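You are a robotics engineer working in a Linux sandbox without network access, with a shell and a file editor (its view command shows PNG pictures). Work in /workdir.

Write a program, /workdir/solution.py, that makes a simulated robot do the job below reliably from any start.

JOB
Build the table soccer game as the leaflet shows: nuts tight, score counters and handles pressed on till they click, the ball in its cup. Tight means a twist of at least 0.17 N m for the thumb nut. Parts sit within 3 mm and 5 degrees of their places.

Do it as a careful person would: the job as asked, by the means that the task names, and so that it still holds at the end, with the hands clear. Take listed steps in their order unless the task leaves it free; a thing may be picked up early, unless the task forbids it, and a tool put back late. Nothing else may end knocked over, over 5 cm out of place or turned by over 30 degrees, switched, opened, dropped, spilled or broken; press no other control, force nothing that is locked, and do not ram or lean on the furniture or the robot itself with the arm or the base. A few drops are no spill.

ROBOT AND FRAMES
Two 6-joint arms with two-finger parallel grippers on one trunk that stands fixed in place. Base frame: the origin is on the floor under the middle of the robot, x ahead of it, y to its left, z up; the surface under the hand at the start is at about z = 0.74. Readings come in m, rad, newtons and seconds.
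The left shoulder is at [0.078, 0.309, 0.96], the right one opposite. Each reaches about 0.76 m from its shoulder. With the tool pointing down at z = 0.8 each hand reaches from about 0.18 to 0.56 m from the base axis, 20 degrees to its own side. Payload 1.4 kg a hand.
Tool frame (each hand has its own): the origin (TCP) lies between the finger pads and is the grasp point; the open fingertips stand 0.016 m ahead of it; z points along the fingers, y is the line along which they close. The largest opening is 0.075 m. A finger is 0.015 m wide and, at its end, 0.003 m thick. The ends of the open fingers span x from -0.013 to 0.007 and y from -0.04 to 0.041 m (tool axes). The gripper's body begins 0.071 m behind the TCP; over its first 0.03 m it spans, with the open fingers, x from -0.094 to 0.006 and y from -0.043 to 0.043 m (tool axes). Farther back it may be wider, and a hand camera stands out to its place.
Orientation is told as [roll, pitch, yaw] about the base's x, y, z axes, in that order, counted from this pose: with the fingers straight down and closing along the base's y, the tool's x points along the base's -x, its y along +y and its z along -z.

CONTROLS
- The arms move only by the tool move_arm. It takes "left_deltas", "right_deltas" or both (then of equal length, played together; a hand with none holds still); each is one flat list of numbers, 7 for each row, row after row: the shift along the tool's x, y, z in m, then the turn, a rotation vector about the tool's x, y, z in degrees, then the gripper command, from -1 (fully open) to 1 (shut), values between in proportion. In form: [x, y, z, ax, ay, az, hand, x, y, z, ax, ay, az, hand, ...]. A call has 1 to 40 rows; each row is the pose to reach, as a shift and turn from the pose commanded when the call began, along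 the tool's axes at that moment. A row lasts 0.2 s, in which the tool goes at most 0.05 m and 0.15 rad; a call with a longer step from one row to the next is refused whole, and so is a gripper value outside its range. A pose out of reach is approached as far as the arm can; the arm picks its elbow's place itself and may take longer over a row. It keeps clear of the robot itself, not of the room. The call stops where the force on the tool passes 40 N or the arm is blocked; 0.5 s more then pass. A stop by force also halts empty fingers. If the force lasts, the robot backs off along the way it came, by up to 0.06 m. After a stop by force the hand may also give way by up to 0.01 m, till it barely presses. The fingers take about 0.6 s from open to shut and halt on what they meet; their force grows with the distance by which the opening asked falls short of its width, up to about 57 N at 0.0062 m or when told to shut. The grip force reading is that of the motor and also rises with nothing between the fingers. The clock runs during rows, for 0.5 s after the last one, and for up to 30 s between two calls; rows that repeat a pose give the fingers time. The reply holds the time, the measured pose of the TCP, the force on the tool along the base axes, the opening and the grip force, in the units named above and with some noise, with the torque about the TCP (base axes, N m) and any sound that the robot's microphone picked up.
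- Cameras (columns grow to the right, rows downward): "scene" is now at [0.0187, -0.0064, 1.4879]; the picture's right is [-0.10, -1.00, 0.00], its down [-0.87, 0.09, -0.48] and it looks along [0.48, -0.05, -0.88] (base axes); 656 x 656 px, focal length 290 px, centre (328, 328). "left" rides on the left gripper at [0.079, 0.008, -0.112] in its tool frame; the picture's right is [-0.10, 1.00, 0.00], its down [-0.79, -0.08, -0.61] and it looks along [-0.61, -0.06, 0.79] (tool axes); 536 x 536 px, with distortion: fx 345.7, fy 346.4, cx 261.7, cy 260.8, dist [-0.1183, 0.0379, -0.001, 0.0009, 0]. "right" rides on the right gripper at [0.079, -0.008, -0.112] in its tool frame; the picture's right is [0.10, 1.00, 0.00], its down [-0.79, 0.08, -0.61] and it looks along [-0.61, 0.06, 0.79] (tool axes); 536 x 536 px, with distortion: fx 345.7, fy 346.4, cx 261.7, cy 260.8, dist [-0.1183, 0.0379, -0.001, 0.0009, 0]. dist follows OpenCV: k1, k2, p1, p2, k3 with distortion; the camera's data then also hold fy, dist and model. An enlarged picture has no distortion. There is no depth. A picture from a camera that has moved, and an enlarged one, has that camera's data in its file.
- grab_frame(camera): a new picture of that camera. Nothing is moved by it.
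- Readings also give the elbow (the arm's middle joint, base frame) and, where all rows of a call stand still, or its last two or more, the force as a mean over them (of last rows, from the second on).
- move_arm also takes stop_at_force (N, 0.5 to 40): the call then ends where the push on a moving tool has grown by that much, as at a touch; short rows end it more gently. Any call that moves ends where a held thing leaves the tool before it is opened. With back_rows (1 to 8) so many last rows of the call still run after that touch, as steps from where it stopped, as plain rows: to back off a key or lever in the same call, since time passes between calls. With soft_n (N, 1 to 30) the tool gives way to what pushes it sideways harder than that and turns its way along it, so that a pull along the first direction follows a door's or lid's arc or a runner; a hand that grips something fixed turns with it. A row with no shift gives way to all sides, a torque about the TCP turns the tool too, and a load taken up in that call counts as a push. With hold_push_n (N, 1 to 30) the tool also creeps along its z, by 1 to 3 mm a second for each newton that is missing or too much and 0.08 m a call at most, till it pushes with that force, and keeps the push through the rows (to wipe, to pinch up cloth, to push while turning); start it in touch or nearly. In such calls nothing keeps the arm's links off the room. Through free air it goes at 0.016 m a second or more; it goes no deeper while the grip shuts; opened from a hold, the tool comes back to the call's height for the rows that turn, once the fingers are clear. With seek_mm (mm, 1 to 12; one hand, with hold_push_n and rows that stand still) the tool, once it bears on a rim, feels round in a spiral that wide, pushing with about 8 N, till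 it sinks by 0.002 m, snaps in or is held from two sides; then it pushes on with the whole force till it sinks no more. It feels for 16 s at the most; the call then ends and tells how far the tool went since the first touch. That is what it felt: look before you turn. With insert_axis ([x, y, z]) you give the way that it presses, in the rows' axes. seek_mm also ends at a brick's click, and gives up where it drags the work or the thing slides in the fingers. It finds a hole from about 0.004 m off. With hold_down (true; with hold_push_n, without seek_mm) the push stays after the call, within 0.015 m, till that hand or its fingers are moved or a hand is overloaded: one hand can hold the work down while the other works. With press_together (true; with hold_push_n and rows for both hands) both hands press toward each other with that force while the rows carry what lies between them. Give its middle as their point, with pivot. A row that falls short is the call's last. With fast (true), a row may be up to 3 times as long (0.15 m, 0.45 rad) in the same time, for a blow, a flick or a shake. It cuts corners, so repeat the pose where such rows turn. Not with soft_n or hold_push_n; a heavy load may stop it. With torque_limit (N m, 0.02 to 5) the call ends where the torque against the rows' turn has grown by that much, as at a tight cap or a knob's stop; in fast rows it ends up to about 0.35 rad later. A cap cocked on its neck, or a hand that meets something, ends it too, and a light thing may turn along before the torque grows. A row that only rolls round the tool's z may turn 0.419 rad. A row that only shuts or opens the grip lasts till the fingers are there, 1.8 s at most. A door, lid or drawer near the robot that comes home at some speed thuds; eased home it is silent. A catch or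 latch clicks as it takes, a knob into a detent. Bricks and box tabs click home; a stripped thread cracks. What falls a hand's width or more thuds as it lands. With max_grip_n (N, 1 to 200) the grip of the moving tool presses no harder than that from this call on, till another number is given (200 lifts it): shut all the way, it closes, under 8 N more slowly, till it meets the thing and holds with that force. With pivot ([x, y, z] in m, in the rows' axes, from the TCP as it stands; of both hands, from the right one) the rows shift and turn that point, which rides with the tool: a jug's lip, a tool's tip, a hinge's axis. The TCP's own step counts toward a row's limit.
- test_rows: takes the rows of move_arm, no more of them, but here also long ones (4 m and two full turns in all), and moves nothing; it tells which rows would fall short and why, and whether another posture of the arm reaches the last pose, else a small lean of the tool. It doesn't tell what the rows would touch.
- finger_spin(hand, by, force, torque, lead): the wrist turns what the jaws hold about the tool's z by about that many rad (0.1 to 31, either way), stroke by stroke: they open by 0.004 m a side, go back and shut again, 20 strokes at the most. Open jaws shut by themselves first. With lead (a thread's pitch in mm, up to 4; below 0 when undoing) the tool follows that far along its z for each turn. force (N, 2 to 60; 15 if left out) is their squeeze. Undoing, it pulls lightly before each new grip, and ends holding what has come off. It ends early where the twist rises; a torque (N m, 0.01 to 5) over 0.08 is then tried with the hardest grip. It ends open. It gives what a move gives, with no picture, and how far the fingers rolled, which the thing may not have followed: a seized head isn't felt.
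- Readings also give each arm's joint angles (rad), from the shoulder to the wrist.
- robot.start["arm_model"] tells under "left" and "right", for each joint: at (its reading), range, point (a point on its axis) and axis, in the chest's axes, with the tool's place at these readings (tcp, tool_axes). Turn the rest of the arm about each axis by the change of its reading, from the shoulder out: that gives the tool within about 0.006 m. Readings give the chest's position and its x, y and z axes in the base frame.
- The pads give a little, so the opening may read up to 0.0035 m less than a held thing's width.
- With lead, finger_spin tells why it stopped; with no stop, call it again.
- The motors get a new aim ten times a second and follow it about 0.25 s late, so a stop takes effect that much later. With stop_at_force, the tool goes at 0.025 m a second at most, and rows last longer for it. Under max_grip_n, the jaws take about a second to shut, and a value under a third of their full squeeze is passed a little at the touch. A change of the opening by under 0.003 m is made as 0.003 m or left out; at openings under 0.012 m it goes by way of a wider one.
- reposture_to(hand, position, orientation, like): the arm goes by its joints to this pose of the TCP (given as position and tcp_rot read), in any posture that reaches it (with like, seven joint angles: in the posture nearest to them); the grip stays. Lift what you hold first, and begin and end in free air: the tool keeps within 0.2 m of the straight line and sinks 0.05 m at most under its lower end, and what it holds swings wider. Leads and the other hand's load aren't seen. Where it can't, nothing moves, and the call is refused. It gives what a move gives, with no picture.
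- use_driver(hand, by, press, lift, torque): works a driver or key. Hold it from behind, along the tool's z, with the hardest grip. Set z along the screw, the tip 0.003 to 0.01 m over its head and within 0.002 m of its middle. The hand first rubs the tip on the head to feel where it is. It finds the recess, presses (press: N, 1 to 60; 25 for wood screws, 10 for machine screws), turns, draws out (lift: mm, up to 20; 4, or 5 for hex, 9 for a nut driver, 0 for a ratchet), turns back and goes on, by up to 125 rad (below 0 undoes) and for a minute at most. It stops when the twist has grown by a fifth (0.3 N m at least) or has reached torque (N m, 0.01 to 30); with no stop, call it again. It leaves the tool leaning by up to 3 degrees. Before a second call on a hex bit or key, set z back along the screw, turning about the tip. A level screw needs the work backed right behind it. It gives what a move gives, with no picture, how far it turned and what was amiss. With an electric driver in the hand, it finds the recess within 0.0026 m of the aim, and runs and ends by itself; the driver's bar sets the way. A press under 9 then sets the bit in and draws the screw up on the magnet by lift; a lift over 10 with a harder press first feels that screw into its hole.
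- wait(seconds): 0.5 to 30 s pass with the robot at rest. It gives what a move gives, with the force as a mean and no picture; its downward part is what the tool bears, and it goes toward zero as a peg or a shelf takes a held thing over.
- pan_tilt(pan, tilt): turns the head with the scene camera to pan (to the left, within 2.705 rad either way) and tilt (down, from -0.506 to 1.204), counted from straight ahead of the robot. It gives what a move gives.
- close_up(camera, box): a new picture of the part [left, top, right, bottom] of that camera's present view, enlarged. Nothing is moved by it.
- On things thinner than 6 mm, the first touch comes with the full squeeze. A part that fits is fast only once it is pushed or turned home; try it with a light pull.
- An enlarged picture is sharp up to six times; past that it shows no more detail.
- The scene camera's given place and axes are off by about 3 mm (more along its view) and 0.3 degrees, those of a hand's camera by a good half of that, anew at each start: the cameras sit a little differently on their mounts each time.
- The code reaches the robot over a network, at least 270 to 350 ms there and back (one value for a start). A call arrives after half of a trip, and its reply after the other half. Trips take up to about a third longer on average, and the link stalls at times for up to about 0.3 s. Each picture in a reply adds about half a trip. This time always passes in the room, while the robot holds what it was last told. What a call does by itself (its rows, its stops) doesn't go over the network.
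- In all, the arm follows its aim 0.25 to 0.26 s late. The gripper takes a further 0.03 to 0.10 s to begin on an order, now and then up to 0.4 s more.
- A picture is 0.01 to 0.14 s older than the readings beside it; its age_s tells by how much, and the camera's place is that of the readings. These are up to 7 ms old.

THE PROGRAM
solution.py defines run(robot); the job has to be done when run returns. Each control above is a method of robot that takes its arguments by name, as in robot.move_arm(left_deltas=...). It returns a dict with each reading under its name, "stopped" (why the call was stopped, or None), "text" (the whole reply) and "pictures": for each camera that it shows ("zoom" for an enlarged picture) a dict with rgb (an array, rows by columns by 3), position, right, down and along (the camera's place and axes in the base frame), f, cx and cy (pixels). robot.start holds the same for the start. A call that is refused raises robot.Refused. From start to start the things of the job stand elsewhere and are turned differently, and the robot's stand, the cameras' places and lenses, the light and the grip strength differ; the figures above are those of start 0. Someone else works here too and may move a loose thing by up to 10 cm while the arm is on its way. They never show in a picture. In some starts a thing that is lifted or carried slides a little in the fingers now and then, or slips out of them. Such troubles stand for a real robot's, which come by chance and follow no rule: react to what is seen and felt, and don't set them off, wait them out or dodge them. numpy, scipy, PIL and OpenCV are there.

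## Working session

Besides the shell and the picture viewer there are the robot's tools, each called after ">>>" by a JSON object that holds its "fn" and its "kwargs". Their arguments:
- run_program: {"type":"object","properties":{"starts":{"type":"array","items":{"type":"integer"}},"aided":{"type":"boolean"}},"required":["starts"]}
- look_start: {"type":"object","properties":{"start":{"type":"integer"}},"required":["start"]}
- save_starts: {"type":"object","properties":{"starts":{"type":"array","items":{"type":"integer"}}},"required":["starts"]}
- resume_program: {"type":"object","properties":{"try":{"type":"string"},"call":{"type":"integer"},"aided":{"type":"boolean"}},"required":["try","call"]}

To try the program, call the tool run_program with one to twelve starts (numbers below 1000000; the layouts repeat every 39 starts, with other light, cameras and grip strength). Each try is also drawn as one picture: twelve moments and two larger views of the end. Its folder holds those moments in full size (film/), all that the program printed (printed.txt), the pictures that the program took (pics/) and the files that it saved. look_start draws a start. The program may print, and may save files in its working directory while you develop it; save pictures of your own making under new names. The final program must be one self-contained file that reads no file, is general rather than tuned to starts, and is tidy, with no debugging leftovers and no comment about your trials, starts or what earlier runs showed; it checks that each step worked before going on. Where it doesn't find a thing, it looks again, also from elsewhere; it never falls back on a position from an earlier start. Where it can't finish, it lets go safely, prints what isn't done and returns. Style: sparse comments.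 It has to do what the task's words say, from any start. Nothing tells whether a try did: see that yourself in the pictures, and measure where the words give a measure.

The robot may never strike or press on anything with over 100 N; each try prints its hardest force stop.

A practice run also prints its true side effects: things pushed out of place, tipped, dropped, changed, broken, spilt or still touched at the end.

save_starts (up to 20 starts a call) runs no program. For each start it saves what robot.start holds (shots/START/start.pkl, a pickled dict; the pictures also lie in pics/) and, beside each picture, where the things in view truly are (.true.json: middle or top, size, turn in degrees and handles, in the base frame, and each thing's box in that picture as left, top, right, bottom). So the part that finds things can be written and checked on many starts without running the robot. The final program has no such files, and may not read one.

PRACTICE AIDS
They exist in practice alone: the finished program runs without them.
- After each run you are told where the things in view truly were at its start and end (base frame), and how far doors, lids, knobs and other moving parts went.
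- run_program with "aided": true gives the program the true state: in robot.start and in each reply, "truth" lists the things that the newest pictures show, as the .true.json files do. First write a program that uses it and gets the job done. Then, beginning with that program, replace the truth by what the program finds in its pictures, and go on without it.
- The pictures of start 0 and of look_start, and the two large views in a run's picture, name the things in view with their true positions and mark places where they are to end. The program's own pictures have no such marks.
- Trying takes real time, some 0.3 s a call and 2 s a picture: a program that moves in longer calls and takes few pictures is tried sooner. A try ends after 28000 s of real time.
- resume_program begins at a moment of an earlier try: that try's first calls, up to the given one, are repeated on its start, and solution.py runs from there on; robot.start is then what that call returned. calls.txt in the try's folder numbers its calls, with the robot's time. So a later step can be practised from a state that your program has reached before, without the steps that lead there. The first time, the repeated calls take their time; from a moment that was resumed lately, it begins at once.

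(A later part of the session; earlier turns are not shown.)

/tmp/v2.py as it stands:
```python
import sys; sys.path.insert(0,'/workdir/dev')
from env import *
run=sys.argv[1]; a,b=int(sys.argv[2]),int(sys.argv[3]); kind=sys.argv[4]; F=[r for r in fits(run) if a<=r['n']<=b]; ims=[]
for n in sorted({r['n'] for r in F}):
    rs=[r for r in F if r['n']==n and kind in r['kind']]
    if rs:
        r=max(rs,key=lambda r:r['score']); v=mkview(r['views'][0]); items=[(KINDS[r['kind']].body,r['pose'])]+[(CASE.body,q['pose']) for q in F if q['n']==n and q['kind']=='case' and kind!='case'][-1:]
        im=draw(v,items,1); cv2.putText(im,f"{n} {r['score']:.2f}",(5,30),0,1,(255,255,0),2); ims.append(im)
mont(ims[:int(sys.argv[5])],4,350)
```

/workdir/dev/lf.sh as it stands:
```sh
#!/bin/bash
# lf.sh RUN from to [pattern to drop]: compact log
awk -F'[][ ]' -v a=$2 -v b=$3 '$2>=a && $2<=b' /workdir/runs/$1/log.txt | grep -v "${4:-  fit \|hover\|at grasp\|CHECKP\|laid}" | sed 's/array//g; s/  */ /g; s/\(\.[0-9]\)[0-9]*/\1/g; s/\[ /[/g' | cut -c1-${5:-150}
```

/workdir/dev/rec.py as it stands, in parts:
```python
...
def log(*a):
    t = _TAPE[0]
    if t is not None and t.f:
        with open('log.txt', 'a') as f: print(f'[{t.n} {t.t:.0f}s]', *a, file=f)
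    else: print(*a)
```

View /tmp/m.png

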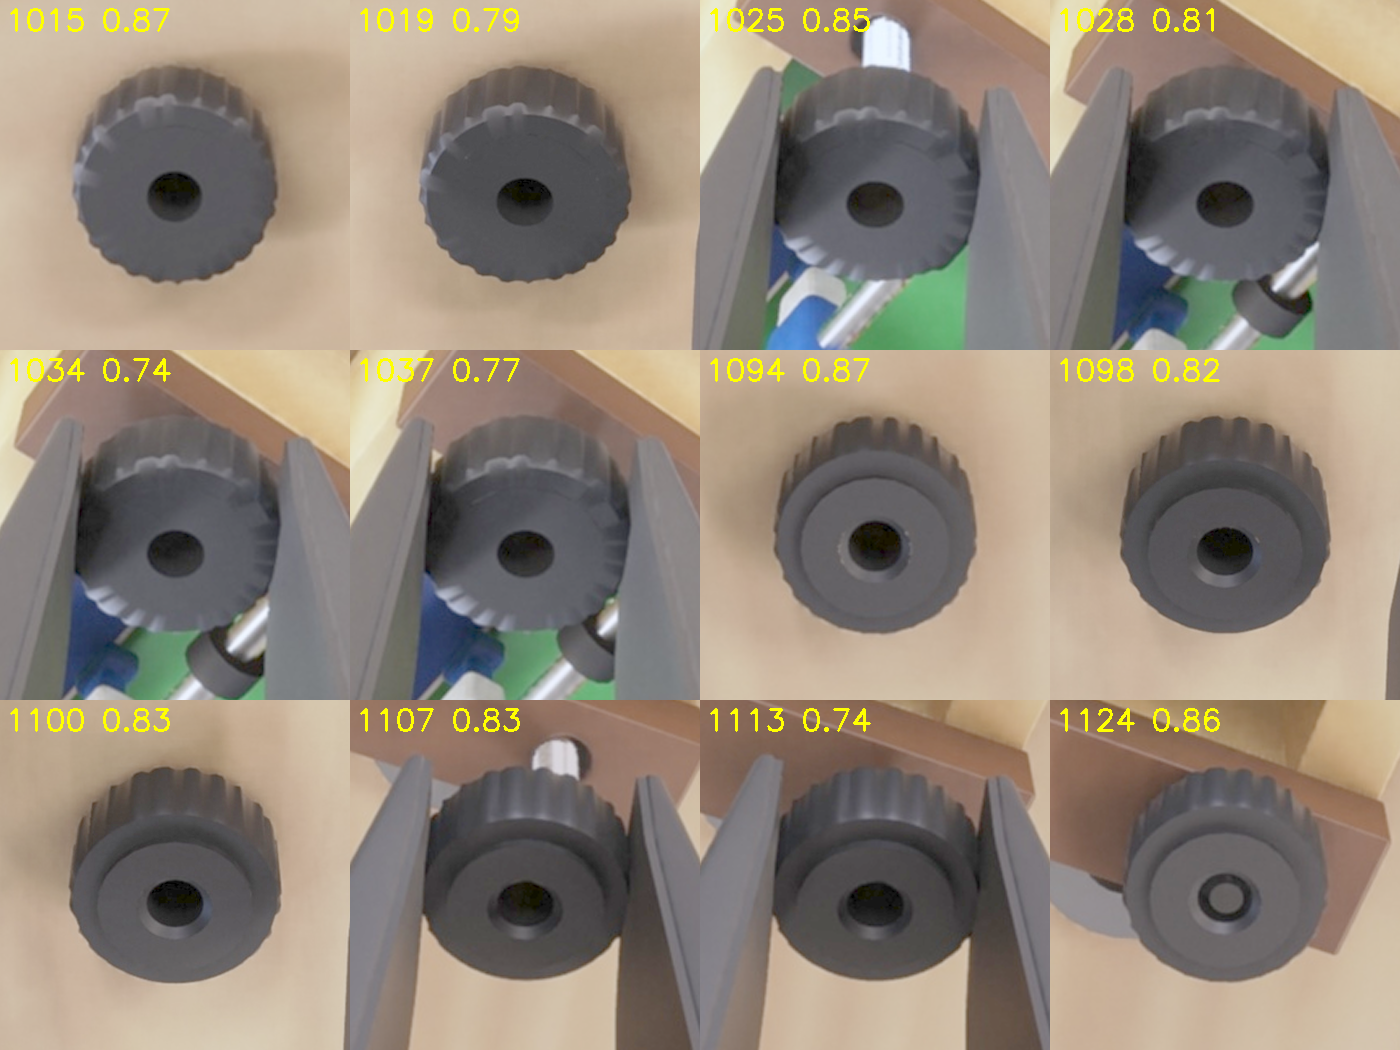

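```bash
cd /workdir; grep -c "DONE thumb nut" runs/04*/log.txt runs/03*/log.txt 2>/dev/null | awk -F: '{s+=$2} END {print "nuts done", s}'; grep "TROUBLE" runs/0[34]*/log.txt | sed 's/.*TROUBLE//' | sort | uniq -c | sort -rn | head -30; grep -l "thumb nut was dropped" runs/*/log.txt; dev/lf.sh 048_start40 1022 1046 'zzz' 170; OMP_NUM_THREADS=1 python3 /tmp/v2.py 048_start40 1025 1037 case 4
```

```text
nuts done 116
     99  the way for the case could not be cleared
     72  it cannot be brought to its place
     53  the case was not found
     46  it did not go in
     18  a move was cut short
     18  a ball was not found
     13  it does not stay in its place
     12  it cannot be pressed
     11  test drop
      7  the side rail was dropped
      5  the case is not where it was
      5  it does not get tight
      5  a thumb nut was not found
      5  a blue defense rod was not found
      5  a blue attack rod was not found
      4  a stroke was cut short
      4  a goal was not found
      3  there is no room for the red score counter
      2  it did not click
      1  the thumb nut was dropped
      1  the red score counter was dropped
      1  the blue score counter was dropped
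      1  a red score counter was not found
      1  a move was refused: row 13 steps farther than a row can; nothing moved
      1  a handle was not found
      1  a blue score counter was not found
runs/048_start40/log.txt
[1022 2206s] width 23.2 24.6 [1.2 -0.9 0.4 0.3 0.2 -0.1]
[1025 2212s] fit case [1.3 -1.1 -1.8 0.3 0.3 0.2] 0.9 = 0.8 1 298
[1025 2212s] fit thumb nut [0.4 -0.0 -0.3 -0.3 1.3 -0.0] 0.8 = 0.7 1 47
[1028 2216s] fit case [-1.9 2.6 0.3 0.5 0.2 0.5] 0.9 = 0.8 1 232
[1028 2216s] fit thumb nut [0.4 -0.1 -0.3 -0.5 1.5 -0.0] 0.8 = 0.6 1 43
[1028 2216s] peck 0 sunk -4.5 track [-0.2 0.3 0.6 ] off [2.1 -0.2 10.5 0.1 -0.3 -0.7]
[1031 2221s] fit case [-0. 0.1 0.3 0.2 -0.1 -0.0] 0.9 = 0.8 1 254
[1031 2221s] fit thumb nut [0.4 -0.0 -0.3 -0.3 1.5 -0.0] 0.7 = 0.5 1 38
[1031 2221s] peck 0 sunk -3.3 track [0.0 -0.2 0.9] off [-0.7 0.6 9.2 -0.0 -0.4 0.1]
[1034 2227s] fit case [0.3 0.3 -0.2 0.1 0.0 0.1 ] 0.9 = 0.8 1 260
[1034 2227s] fit thumb nut [0.4 -0.0 -0.3 -0.3 2.3 0.0] 0.7 = 0.5 1 36
[1034 2227s] peck 7 sunk 1.7 track [0.3 0.4 -2.3] off [-0.6 -0.0 4.2 0.4 0.6 0.1]
[1037 2232s] fit case [-0.7 -1. -0.4 0.2 0.0 -0.3] 0.9 = 0.8 1 271
[1037 2232s] fit thumb nut [0.4 -0.0 -0.4 -0.3 2.1 -0.0] 0.7 = 0.5 1 39
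[1037 2232s] peck 7 sunk -3.9 track [1.2 0.4 2.9] off [-2.6 3.1 9.8 0.6 -0.3 0.2]
[1040 2238s] fit case [0.1 -0.1 0.5 0.2 0.0 -0.0] 0.9 = 0.8 1 255
[1040 2238s] fit thumb nut [0.4 -0.0 -0.3 -0.3 2.5 0.0] 0.7 = 0.5 1 38
[1040 2238s] peck 7 sunk 0.9 track [-0.3 0.2 -1.0] off [-1.0 0.0 5.0 0.0 0.1 0.3]
[1043 2244s] fit case [-0.7 0.3 -0.1 0.2 0.0 -0.2] 0.9 = 0.9 0.9 265
[1043 2244s] fit thumb nut [0.4 -0.1 -0.3 -0.6 2.5 -0.1] 0.8 = 0.7 1 47
[1043 2244s] peck 7 sunk -4.6 track [1.7 -2.0 4.3] off [2.0 3.4 10.7 0.3 -0.7 -0.0]
[1046 2249s] fit case [-0.0 -0.3 0.2 0.1 0. 0. ] 0.9 = 0.8 1 253
[1046 2249s] fit thumb nut [0.4 -0.0 -0.3 -0.6 2.7 -0.0] 0.7 = 0.5 1 38
[1046 2249s] peck 7 sunk 0.2 track [0.8 -0.1 -0.0] off [-1.4 0. 5.7 0.4 -0.2 0.3]
```

View /tmp/m.png

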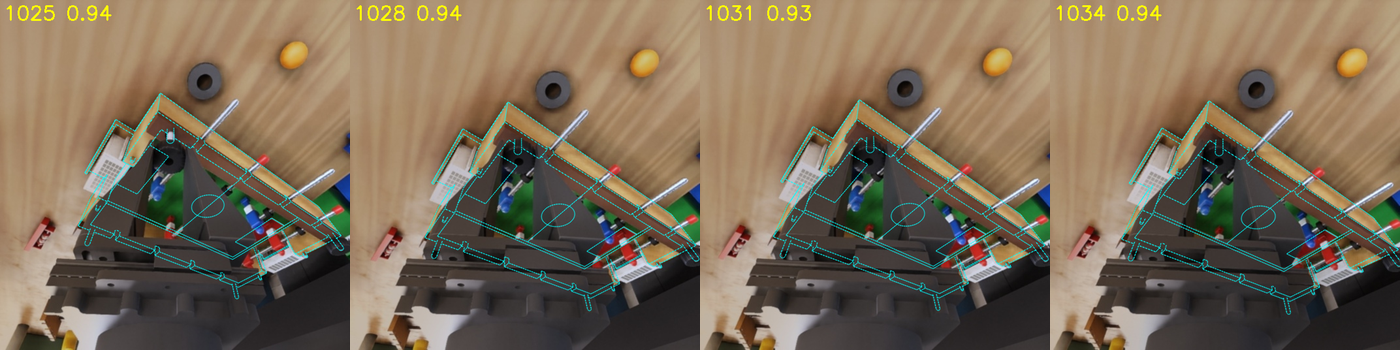

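```bash
cd /workdir; cat src/d_fit.py src/g_find.py
```

```text
# ---------------------------------------------------------------- fitting models to pictures

class View:
    """A picture without distortion, its camera's pose and what hides things in it.

    Its colours are scaled so that the table, seen between the known things, has one shade all over.
    """

    def __init__(self, picture, pose, screens, known, table, shade):
        self.f = picture["f"]
        self.centre = np.array([picture["cx"], picture["cy"]]) - 0.5
        self.size = np.array(picture["rgb"].shape[1::-1])
        self.pose = pose
        self.screens = [(body, inv(pose) @ T, grow) for body, T, grow in screens]
        self.open = ~self.shadow(screens)
        image = cv2.GaussianBlur(picture["rgb"].astype(np.float32), (0, 0), 0.7)
        small, free = (cv2.resize(np.float32(a), None, fx=1 / 8, fy=1 / 8, interpolation=cv2.INTER_AREA)
                       for a in (image, self.open & ~self.shadow(known)))
        uv = np.dstack(np.meshgrid(*map(np.arange, free.shape[::-1]))) * 8 + 3.5
        likely = weight = (wood(small) * (free > 0.99) * table[cells(self.on_level(uv, TABLE))])[..., None]
        blur = min(0.005 * self.f / max(pose[2, 3] - TABLE, 0.1), 25)
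        for _ in range(3):
            ground = cv2.GaussianBlur(small * weight, (0, 0), blur) + 0.005 * shade
            ground /= cv2.GaussianBlur(weight, (0, 0), blur)[..., None] + 0.005
            weight = likely * np.exp(-np.sum((np.log((small + 6) / (ground + 6)) / 0.2) ** 2, 2, keepdims=True))
        self.shade = np.float32((np.sum(small * weight, (0, 1)) + 2000 * shade) / (weight.sum() + 2000))
        self.image = np.uint8(np.clip(image * cv2.resize(WOOD / ground, tuple(self.size)) + 0.5, 0, 255))
        self.bare = bare(image, self.image)

    def pixels(self, P):
        q = put(inv(self.pose), P)
        return q[..., :2] / np.maximum(q[..., 2:], 1e-3) * self.f + self.centre

    def rays(self, uv):
        d = (np.asarray(uv, float) - self.centre) / self.f
        return np.concatenate([d, np.ones_like(d[..., :1])], -1) @ self.pose[:3, :3].T

    def on_level(self, uv, z):
        d, eye = self.rays(uv), self.pose[:3, 3]
        return eye + d * ((z - eye[2]) / np.minimum(d[..., 2:], -1e-3))

    def shows(self, P, others=(), border=3):
        uv = self.pixels(P)
        ok = np.all((uv > border) & (uv < self.size - 1 - border), 1)
        for body, T, grow in [*((body, self.pose @ T, grow) for body, T, grow in self.screens), *others]:
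            Ti = inv(T)
            if ok.any():
                ok[ok] = ~body.hides(put(Ti, P[ok]), put(Ti, self.pose[:3, 3]), grow)
        return ok

    def sample(self, uv):
        grid = np.float32(uv).reshape(len(uv), -1, 2)
        out = cv2.remap(self.image, grid, None, cv2.INTER_LINEAR, borderMode=cv2.BORDER_REPLICATE)
        return np.float32(out).reshape(uv.shape[:-1] + (-1,))

    def likeness(self, kind, T, others):
        """How well a thing's colour or net shows, about 1 if it does; and how much of the thing can be seen."""
        P = put(T, kind.dots)
        shown = self.shows(P, others + [(kind.body, T, 0)] * (kind is CASE))
        nets = [self.netting(T @ face, pitch, [*others, (kind.body, T, 0)]) for face, pitch in NETS if kind is GOAL]
        if any(nets):
            return min(max(nets) / 0.7, 1.15) ** 3, shown.mean()
        colours = self.sample(self.pixels(P))[shown]
        tinted = np.maximum(kind.patches[0][0](colours), 0.6 * glare(colours))
        return min((tinted.sum() + 5) / (shown.sum() + 10) / 0.7, 1), shown.mean()

    def netting(self, face, pitch, others):
        """How closely a face matches a net of eight by five holes with this pitch; 0 if it cannot be seen."""
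        eye, half = put(inv(face), self.pose[:3, 3]), 2.5 * pitch[1] + 4.5
        uv = np.dstack(np.meshgrid(np.arange(-31, 31.1, 0.5), np.arange(-half, half + 0.1, 0.5)))
        P = put(face, np.pad(uv.reshape(-1, 2), [(0, 0), (0, 1)]) * MM)
        if eye[2] < 0.3 * norm(eye) or self.shows(P[::7] + face[:3, 2] * 0.0005, others).mean() < 0.5:
            return 0.0
        grey = np.log(self.sample(self.pixels(P).reshape(uv.shape)).mean(2) + 8)
        holes = np.all((np.abs(uv) < np.multiply(pitch, (4, 2.5))) & (np.abs((uv / pitch + [0, 0.5]) % 1 - 0.5) < 0.41), 2)
        pattern = cv2.GaussianBlur(np.float32(~holes), (0, 0), 0.6 + 2.2 * norm(eye) / self.f / MM)
        grey, pattern = (a - cv2.GaussianBlur(a, (0, 0), 5) for a in (grey, pattern))
        return max(cv2.matchTemplate(grey, pattern[5:-5, 5:-5], cv2.TM_CCOEFF_NORMED).max(), 0.01)

    def shadow(self, bodies):
        """Which pixels are covered by these bodies, each grown by its margin."""
        mask = np.zeros(self.size[::-1], np.uint8)
        for body, T, grow in bodies:
            for solid in body.solids:
                q = put(inv(self.pose) @ T, solid.reshape(-1, 3))
                if q[:, 2].max() > 0.02:
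                    uv = np.clip(q[:, :2] / np.maximum(q[:, 2:], 0.02) * self.f + self.centre, -3000, 3000)
                    hull = cv2.convexHull(np.int32(uv * 8))
                    cv2.fillConvexPoly(mask, hull, 1, shift=3)
                    if grow > 0:
                        width = 2 * grow * self.f / max(q[:, 2].mean(), 0.05)
                        cv2.polylines(mask, [hull], True, 1, int(width) + 1, shift=3)
        return mask > 0

    def from_above(self, values, level):
        """Pixel values laid out on the table's grid, as if they lay at this height."""
        lens = np.array([[self.f, 0, self.centre[0]], [0, self.f, self.centre[1]], [0, 0, 1]])
        grid = np.array([[0, CELL, CORNER[0]], [CELL, 0, CORNER[1]], [0, 0, TABLE + level], [0, 0, 1]])
        H = lens @ inv(self.pose)[:3] @ grid
        return cv2.warpPerspective(np.float32(values), H, GRID[::-1], flags=cv2.INTER_LINEAR | cv2.WARP_INVERSE_MAP)

    def sharpness(self, P):
        """How well points on the table show: about 1 from straight above at 0.3 m, 0 if behind or far."""
        d = np.float32(P - self.pose[:3, 3])
        far = norm(d, axis=-1)
        return (d @ self.pose[:3, 2] > 0.03) * (d[..., 2] / far) ** 2 * (0.3 / np.maximum(far, 0.2)) ** 2 * (far < 0.65)


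def edge_samples(view, body, T, others):
    """Visible edge samples: index, pixel, outward normal, outline flag, pixels per step of the body."""
    i, rim = body.seen(put(inv(T), view.pose[:3, 3]))
    ok = view.shows(put(T, body.p[i]), others)
    i, rim = i[ok], rim[ok]
    C = inv(view.pose) @ T
    q, d = put(C, body.p[i]), body.dir[i] @ C[:3, :3].T
    along = d[:, :2] - q[:, :2] / q[:, 2:] * d[:, 2:]
    n = unit(along)[:, ::-1] * [1, -1]
    g = np.c_[n, -np.sum(n * q[:, :2], 1) / q[:, 2]] * (view.f / q[:, 2:]) @ C[:3, :3]
    side = np.where(np.sum(g * (body.n1[i] + body.n2[i]), 1) < 0, -1, 1)[:, None]
    n, g = n * side, g * side
    span = norm(along, axis=1) * body.length[i] * view.f / q[:, 2]
    uv = q[:, :2] / q[:, 2:] * view.f + view.centre
    return i, uv, n, rim, np.c_[g, np.cross(body.p[i], g)], np.minimum(span / 6, 1)


def edge_candidates(view, uv, n, stripe, rim, reach, tint, trust):
    """The likeliest edge places along each normal, and their strengths from 0 to 1."""
    s = np.arange(-reach - 4, reach + 5)
    grid = uv[:, None, None] + s[:, None, None] * n[:, None, None] + \
        np.array([-1.5, 0, 1.5])[:, None] * (n[:, ::-1] * [1, -1])[:, None, None]
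    patch = view.sample(grid)
    line = patch.mean(2)
    across = norm(patch[:, 4:-4, 2] - patch[:, 4:-4, 0], axis=-1) / 1.5
    strength = norm(line[:, 5:-3] - line[:, 3:-5], axis=-1)
    if stripe.any():
        pale = line[stripe].min(2)
        strength[stripe] = 1.5 * (2 * pale[:, 4:-4] - pale[:, 7:-1] - pale[:, 1:-7]
                                  - np.abs(pale[:, 7:-1] - pale[:, 1:-7]) * 0.7)
    mid, before, after = strength[:, 1:-1], strength[:, :-2], strength[:, 2:]
    place = s[5:-5] + np.clip(0.5 * (before - after) / np.minimum(before + after - 2 * mid, -1e-3), -0.5, 0.5)
    net = np.maximum(mid - across[:, 1:-1] - 5, 0) * ((mid >= before) & (mid > after))
    power = net / (net + 25)
    if tint is not None:
        own = tint(line)
        inner, outer = own[:, 3:-7], own[:, 7:-3]
        power *= np.where(rim[:, None], (trust + (1 - trust) * inner) * (1 - 0.7 * outer), 0.5 * np.maximum(inner, outer))
    best = np.argsort(-power, 1)[:, :5]
    return np.take_along_axis(place, best, 1), np.take_along_axis(power, best, 1)


class Fit:
    def __init__(self, pose, score=0.0, count=0.0, spread=None):
        self.pose, self.score, self.edges, self.count, self.shown = pose, score, score, count, 0.0
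        self.spread = np.eye(6) if spread is None else spread


def loose(mm, degrees):
    """A covariance of shifts and turns about a body's own axes."""
    return np.diag(np.r_[np.ones(3) * mm * MM, rad(np.ones(3) * degrees)] ** 2 + 1e-12)


def resting(T, mm, degrees, height=1.5, tilt=0.6):
    """The covariance of a body at T that may have slid and spun on the table."""
    R = np.kron(np.eye(2), T[:3, :3])
    return R.T @ loose([mm, mm, height], [tilt, tilt, degrees]) @ R


def fit(views, body, T0, spread, others=(), tint=None, trust=0.0, rounds=3):
    """The pose near T0 at which the body's edges best meet those in the pictures.

    With a tint, an outline that lacks it on its inner side counts only by the share given as trust.
    """
    root = np.linalg.cholesky(spread + 1e-14 * np.eye(6))
    rng = np.random.default_rng(1)
    z = np.zeros(6)
    for k in range(rounds):
        T, found = nudge(T0, root @ z), []
        for view in views:
            i, uv, n, rim, J, weight = edge_samples(view, body, T, others)
            if len(i) < 6:
                continue
            J = J @ root
            reach = int(np.clip(2.5 * np.percentile(norm(J, axis=1), 80) + 3, 6, 48)) if k == 0 else 7
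            weight = weight * np.where(body.kind[i] == 2, 2, 1)
            found.append((J, weight, *edge_candidates(view, uv, n, body.kind[i] == 2, rim, reach, tint, trust)))
        if not found:
            return Fit(T0, spread=spread)
        J, weight, place, power = (np.concatenate(a) for a in zip(*found))
        place = place + (J @ z)[:, None]

        def match(zs, blur):
            d = place - (zs @ J.T)[..., None]
            return power * np.exp(-0.5 * (d / blur) ** 2), d

        def merit(zs, blur):
            return match(zs, blur)[0].max(-1) @ weight - 0.5 * np.sum(zs ** 2, -1)

        def settle(z, blurs):
            for blur in blurs:
                like, d = match(z, blur)
                like = like / (like.sum(1, keepdims=True) + 0.15) * (weight * 0.5 / blur ** 2)[:, None]
                H = J.T @ (J * like.sum(1)[:, None]) + np.eye(6)
                z = z + np.linalg.solve(H, J.T @ np.sum(like * d, 1) - z)
            return z, H

        if k == 0:
            wide = np.clip(np.median(norm(J, axis=1)) / 3, 1.5, 5)
            zs = np.r_[[z], rng.normal(size=(250, 6)) * 1.1]
            zs = np.r_[[z], zs[np.argsort(-merit(zs, wide))[:5]]]
            zs = np.array([settle(s, np.geomspace(wide, 1, 9))[0] for s in zs])
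            z = zs[np.argmax(merit(zs, 1.2))]
        z, H = settle(z, (1.5, 1.0, 0.8, 0.7, 0.7))
    hit = np.minimum(match(z, 1.2)[0].max(1) / 0.4, 1)
    return Fit(nudge(T0, root @ z), hit @ weight / weight.sum(), hit @ weight, root @ np.linalg.inv(H) @ root.T)
# ---------------------------------------------------------------- finding things by colour

class Chart:
    """The table from above: what some views agree on, apart from what known things cover in them.

    A base is a known thing that is searched like the table.
    """

    def __init__(self, views, known=(), base=None):
        self.views, self.known, self.base = views, known, base
        covers = [other for other in known if base is None or other[0] is not base.body]
        self.free = [view.open & ~view.shadow(covers) for view in views]
        self.layers = {}

    def layer(self, tint=None, level=0.0):
        """How much of each cell has this colour at this height; with no colour, how much is bare."""
        if (tint, level) not in self.layers:
            total, seen = np.zeros((2, *GRID), np.float32)
            for view, free in zip(self.views, self.free):
                weight = view.sharpness(GROUND[::5, ::5] + [2 * CELL, 2 * CELL, 0])
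                weight = cv2.resize(np.float32(weight), GRID[::-1])
                total += weight * view.from_above((tint(view.image) if tint else view.bare) * free, level)
                seen += weight * view.from_above(free, level)
            self.layers[tint, level] = total / (seen + 0.02)
        return self.layers[tint, level]

    def spot(self, kind, rests=None, least=0.4, count=6, floor=0.0):
        """Rough poses, the best first, at which a kind's colours show if it lies so high above the table."""
        found = []
        for rest in range(len(kind.rests)) if rests is None else rests:
            plans = [self.layer(tint, level + floor) for tint, level, _ in kind.stencils(rest, 0.0)]
            at = np.argwhere(sum(plans) > 0.5)
            if len(at) < 12:
                continue
            low, high = np.maximum(at.min(0) - 20, 0), at.max(0) + 20
            plans = [plan[low[0]:high[0], low[1]:high[1]] for plan in plans]
            yaws = kind.headings(rest)
            scores = np.array([sum(cv2.filter2D(plan, -1, stencil, borderType=cv2.BORDER_CONSTANT)
                                   for plan, (*_, stencil) in zip(plans, kind.stencils(rest, yaw))) for yaw in yaws])
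            best = scores.max(0)
            for i, j in np.argwhere((best > least) & (best == cv2.dilate(best, np.ones((13, 13))))):
                pose = flat(*CELLS[low[0] + i, low[1] + j], yaws[scores[:, i, j].argmax()], TABLE + floor) @ kind.rests[rest]
                found.append((best[i, j], pose))
        return sorted(found, key=lambda f: -f[0])[:count]

    def clearest(self, kind, T, count=3):
        P = put(T, kind.body.p[::7])
        worth = []
        for view, free in zip(self.views, self.free):
            u, v = np.int32(np.clip(view.pixels(P), -1, view.size)).T + 1
            worth.append(np.mean(np.pad(free, 1)[v, u] * view.sharpness(P)))
        return [i for i in np.argsort(worth)[::-1][:count] if worth[i] > 0.15 * max(worth)]

    def examine(self, kind, T, perched):
        """The fitted pose, and from 0 to 1 how well edges and colour bear it out."""
        chosen = self.clearest(kind, T)
        spread = resting(T, 4, 6 * (kind.yaws > 1), *(7, 6) * perched)
        found = fit([self.views[i] for i in chosen], kind.body, T, spread, self.known, kind.tint, 0.4 * (kind is GOAL))
        if kind is GOAL:
            return found, max((self.views[i].likeness(kind, found.pose, self.known)[0] for i in chosen), default=0)
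        both = either = 1e-6
        for i in chosen:
            view = self.views[i]
            near = view.shadow([(kind.body, found.pose, 5 * MM)]) & self.free[i]
            own, tinted = view.shadow([(kind.paint, found.pose, 0)])[near], kind.patches[0][0](view.image[near])
            both, either = both + own @ tinted, either + np.maximum(own, tinted).sum()
        return found, both / either


def find_landmark(view, kind, others=()):
    """The case or the full rack, in a picture whose camera may be some degrees off."""
    best = Fit(None)
    for _, T in Chart([view]).spot(kind, least=0.2, count=3):
        sight = T[:3, :3].T @ (T[:3, 3] - view.pose[:3, 3])
        spread = loose(4, 3.5)
        spread[:3, :3] += np.outer(sight, sight) * 0.04 ** 2
        found = fit([view], kind.body, T, spread, others, rounds=2)
        found = fit([view], kind.body, found.pose, spread / 2, others)
        best = max(best, found, key=lambda f: f.score * (f.count > 100))
        if best.score > 0.65:
            break
    return best
```

```bash
cd /workdir; cat > /tmp/s1.py <<'E'
import re,glob,collections
out=collections.defaultdict(list)
for f in sorted(glob.glob('/workdir/runs/04[3-8]*/log.txt')):
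    kind=None; cur=None
    for l in open(f):
        m=re.search(r'\] route (.*?) \d+ hops',l)
        if m: kind=m.group(1); cur=None
        m=re.search(r'peck (\d+) sunk (\S+)',l)
        if m:
            if cur is None: cur=[]; out[kind].append((f.split('/')[3],l.split()[0][1:],cur))
            if int(m.group(1))>0: cur.append(float(m.group(2)))
for k,v in out.items():
    print(k,len(v),'first-peck',sum(len(c)==1 for *_,c in v))
    for r,n,c in v:
        if c and (min(c)<-1.8 or len(c)>5): print('   ',r,n,c)
E
python3 /tmp/s1.py | cut -c1-170
```

```text
goal 53 first-peck 50
    048_start58 223 [1.4, -2.3, 1.0, 7.8]
red attack rod 25 first-peck 22
red defense rod 24 first-peck 22
side rail 42 first-peck 34
handle 55 first-peck 48
    044_start18 2029 [0.3, 0.5, 0.7, 0.4, 0.5, 0.6, 0.7, 0.6, 0.6, 7.8]
    044_start18 2311 [0.6, 1.3, 0.2, -2.2, -0.2, -0.1, -3.3, 9.9]
    044_start21 1494 [3.5, 3.1, 3.0, 4.0, 3.6, 4.3]
    048_start44 1567 [3.0, 1.4, 1.4, 1.5, 1.4, 1.4, 1.3, 4.0, 1.1, 1.1, 5.6]
    048_start62 1594 [-1.3, -1.4, -1.3, -1.5, -1.4, 5.3]
    048_start64 1550 [-5.8, -3.8, -4.8, -3.2, -5.0, -6.0, 5.1]
    048_start64 1654 [-2.1, 6.7]
blue defense rod 40 first-peck 34
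blue attack rod 37 first-peck 32
    044_start26 270 [4.0, 2.0, 4.1, 2.7, 2.7, 5.8]
thumb nut 77 first-peck 54
    044_start20 489 [1.1, -0.2, 1.8, 1.1, -0.3, 2.1, -0.1, 1.9, 1.3, -0.3, 1.8, 0.1, 1.2, 1.7]
    044_start20 929 [-1.3, 0.5, -1.6, -0.2, -1.1, 4.3]
    048_start40 1028 [1.7, -3.9, 0.9, -4.6, 0.2, -5.0, 1.4, 2.0, -4.8, -3.6, -3.4, -5.1, 1.1, -4.8]
    048_start54 784 [2.0, 1.8, 2.4, 1.4, 2.5, 2.1, 0.7, 2.8]
    048_start58 649 [-0.7, 2.6, -1.6, 1.6, -2.9, -3.2, 3.0]
    048_start61 689 [-2.0, -2.1, 2.7, -2.2, -1.8, -0.9, -1.7, 3.4]
    048_start64 415 [2.7, 2.8, 2.5, 2.7, 2.6, 2.6, 2.5, -2.5, -0.8, -3.3, -2.6, -2.6, -2.5, -2.5]
    048_start65 866 [-0.1, 1.0, 1.1, 1.2, -0.0, 5.0]
red score counter 16 first-peck 12
    044_start20 1216 [-1.7, -1.6, -1.2, -1.2, -1.6, 5.4]
blue score counter 17 first-peck 13
    044_start23 1292 [-2.6, 4.1]
ball 20 first-peck 9
    044_start24 1658 [-2.2, -2.0, -2.7, -2.7, -2.0, -2.0, -5.1, -3.0, -5.2, -2.3, -3.2, -5.1, -2.5, -6.4]
    044_start24 1731 [-1.8, -1.8, -2.3, -1.4]
    048_start54 1956 [-1.2, -1.1, -0.8, -1.7, -3.9, -2.3, -4.4, -1.9, -4.4, -4.4, -3.9, -4.1, -6.4, -4.6]
    048_start54 2033 [0.1, -0.1, -0.8, 0.7, 0.2, -0.8, -2.2, -1.7, -1.9, -4.9, -0.5, -2.4, -3.7, -0.6]
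    048_start54 2109 [-1.5, -0.5, 1.2, 1.0, -2.2, -1.7, -2.1, -2.3, 0.1, 0.1, -4.1, -6.5, -4.6, -2.3]
    048_start58 1933 [-1.6, -2.7, -2.5, -2.6, -2.8, -2.3, -2.5, -3.2, -3.9, -1.8, -3.4, -2.8, -2.9, -2.9]
    048_start58 2011 [-4.2, -5.1, -3.1, -4.4, -5.1, -5.0, -5.0, -7.0, -6.1, -8.4, -4.3, -6.4, -8.1, -7.6]
    048_start58 2088 [-1.6, -1.7, -2.0, -2.5, -1.8, -2.6, -2.7, -4.0, -6.6, -5.1, -2.0, -3.2, -6.6, -6.1]
    048_start61 2137 [-2.0, -1.8, -1.7, -2.3, -1.5]
    048_start62 1784 [-2.0, -1.7, -2.3, -1.7, -2.5, -1.1]
```

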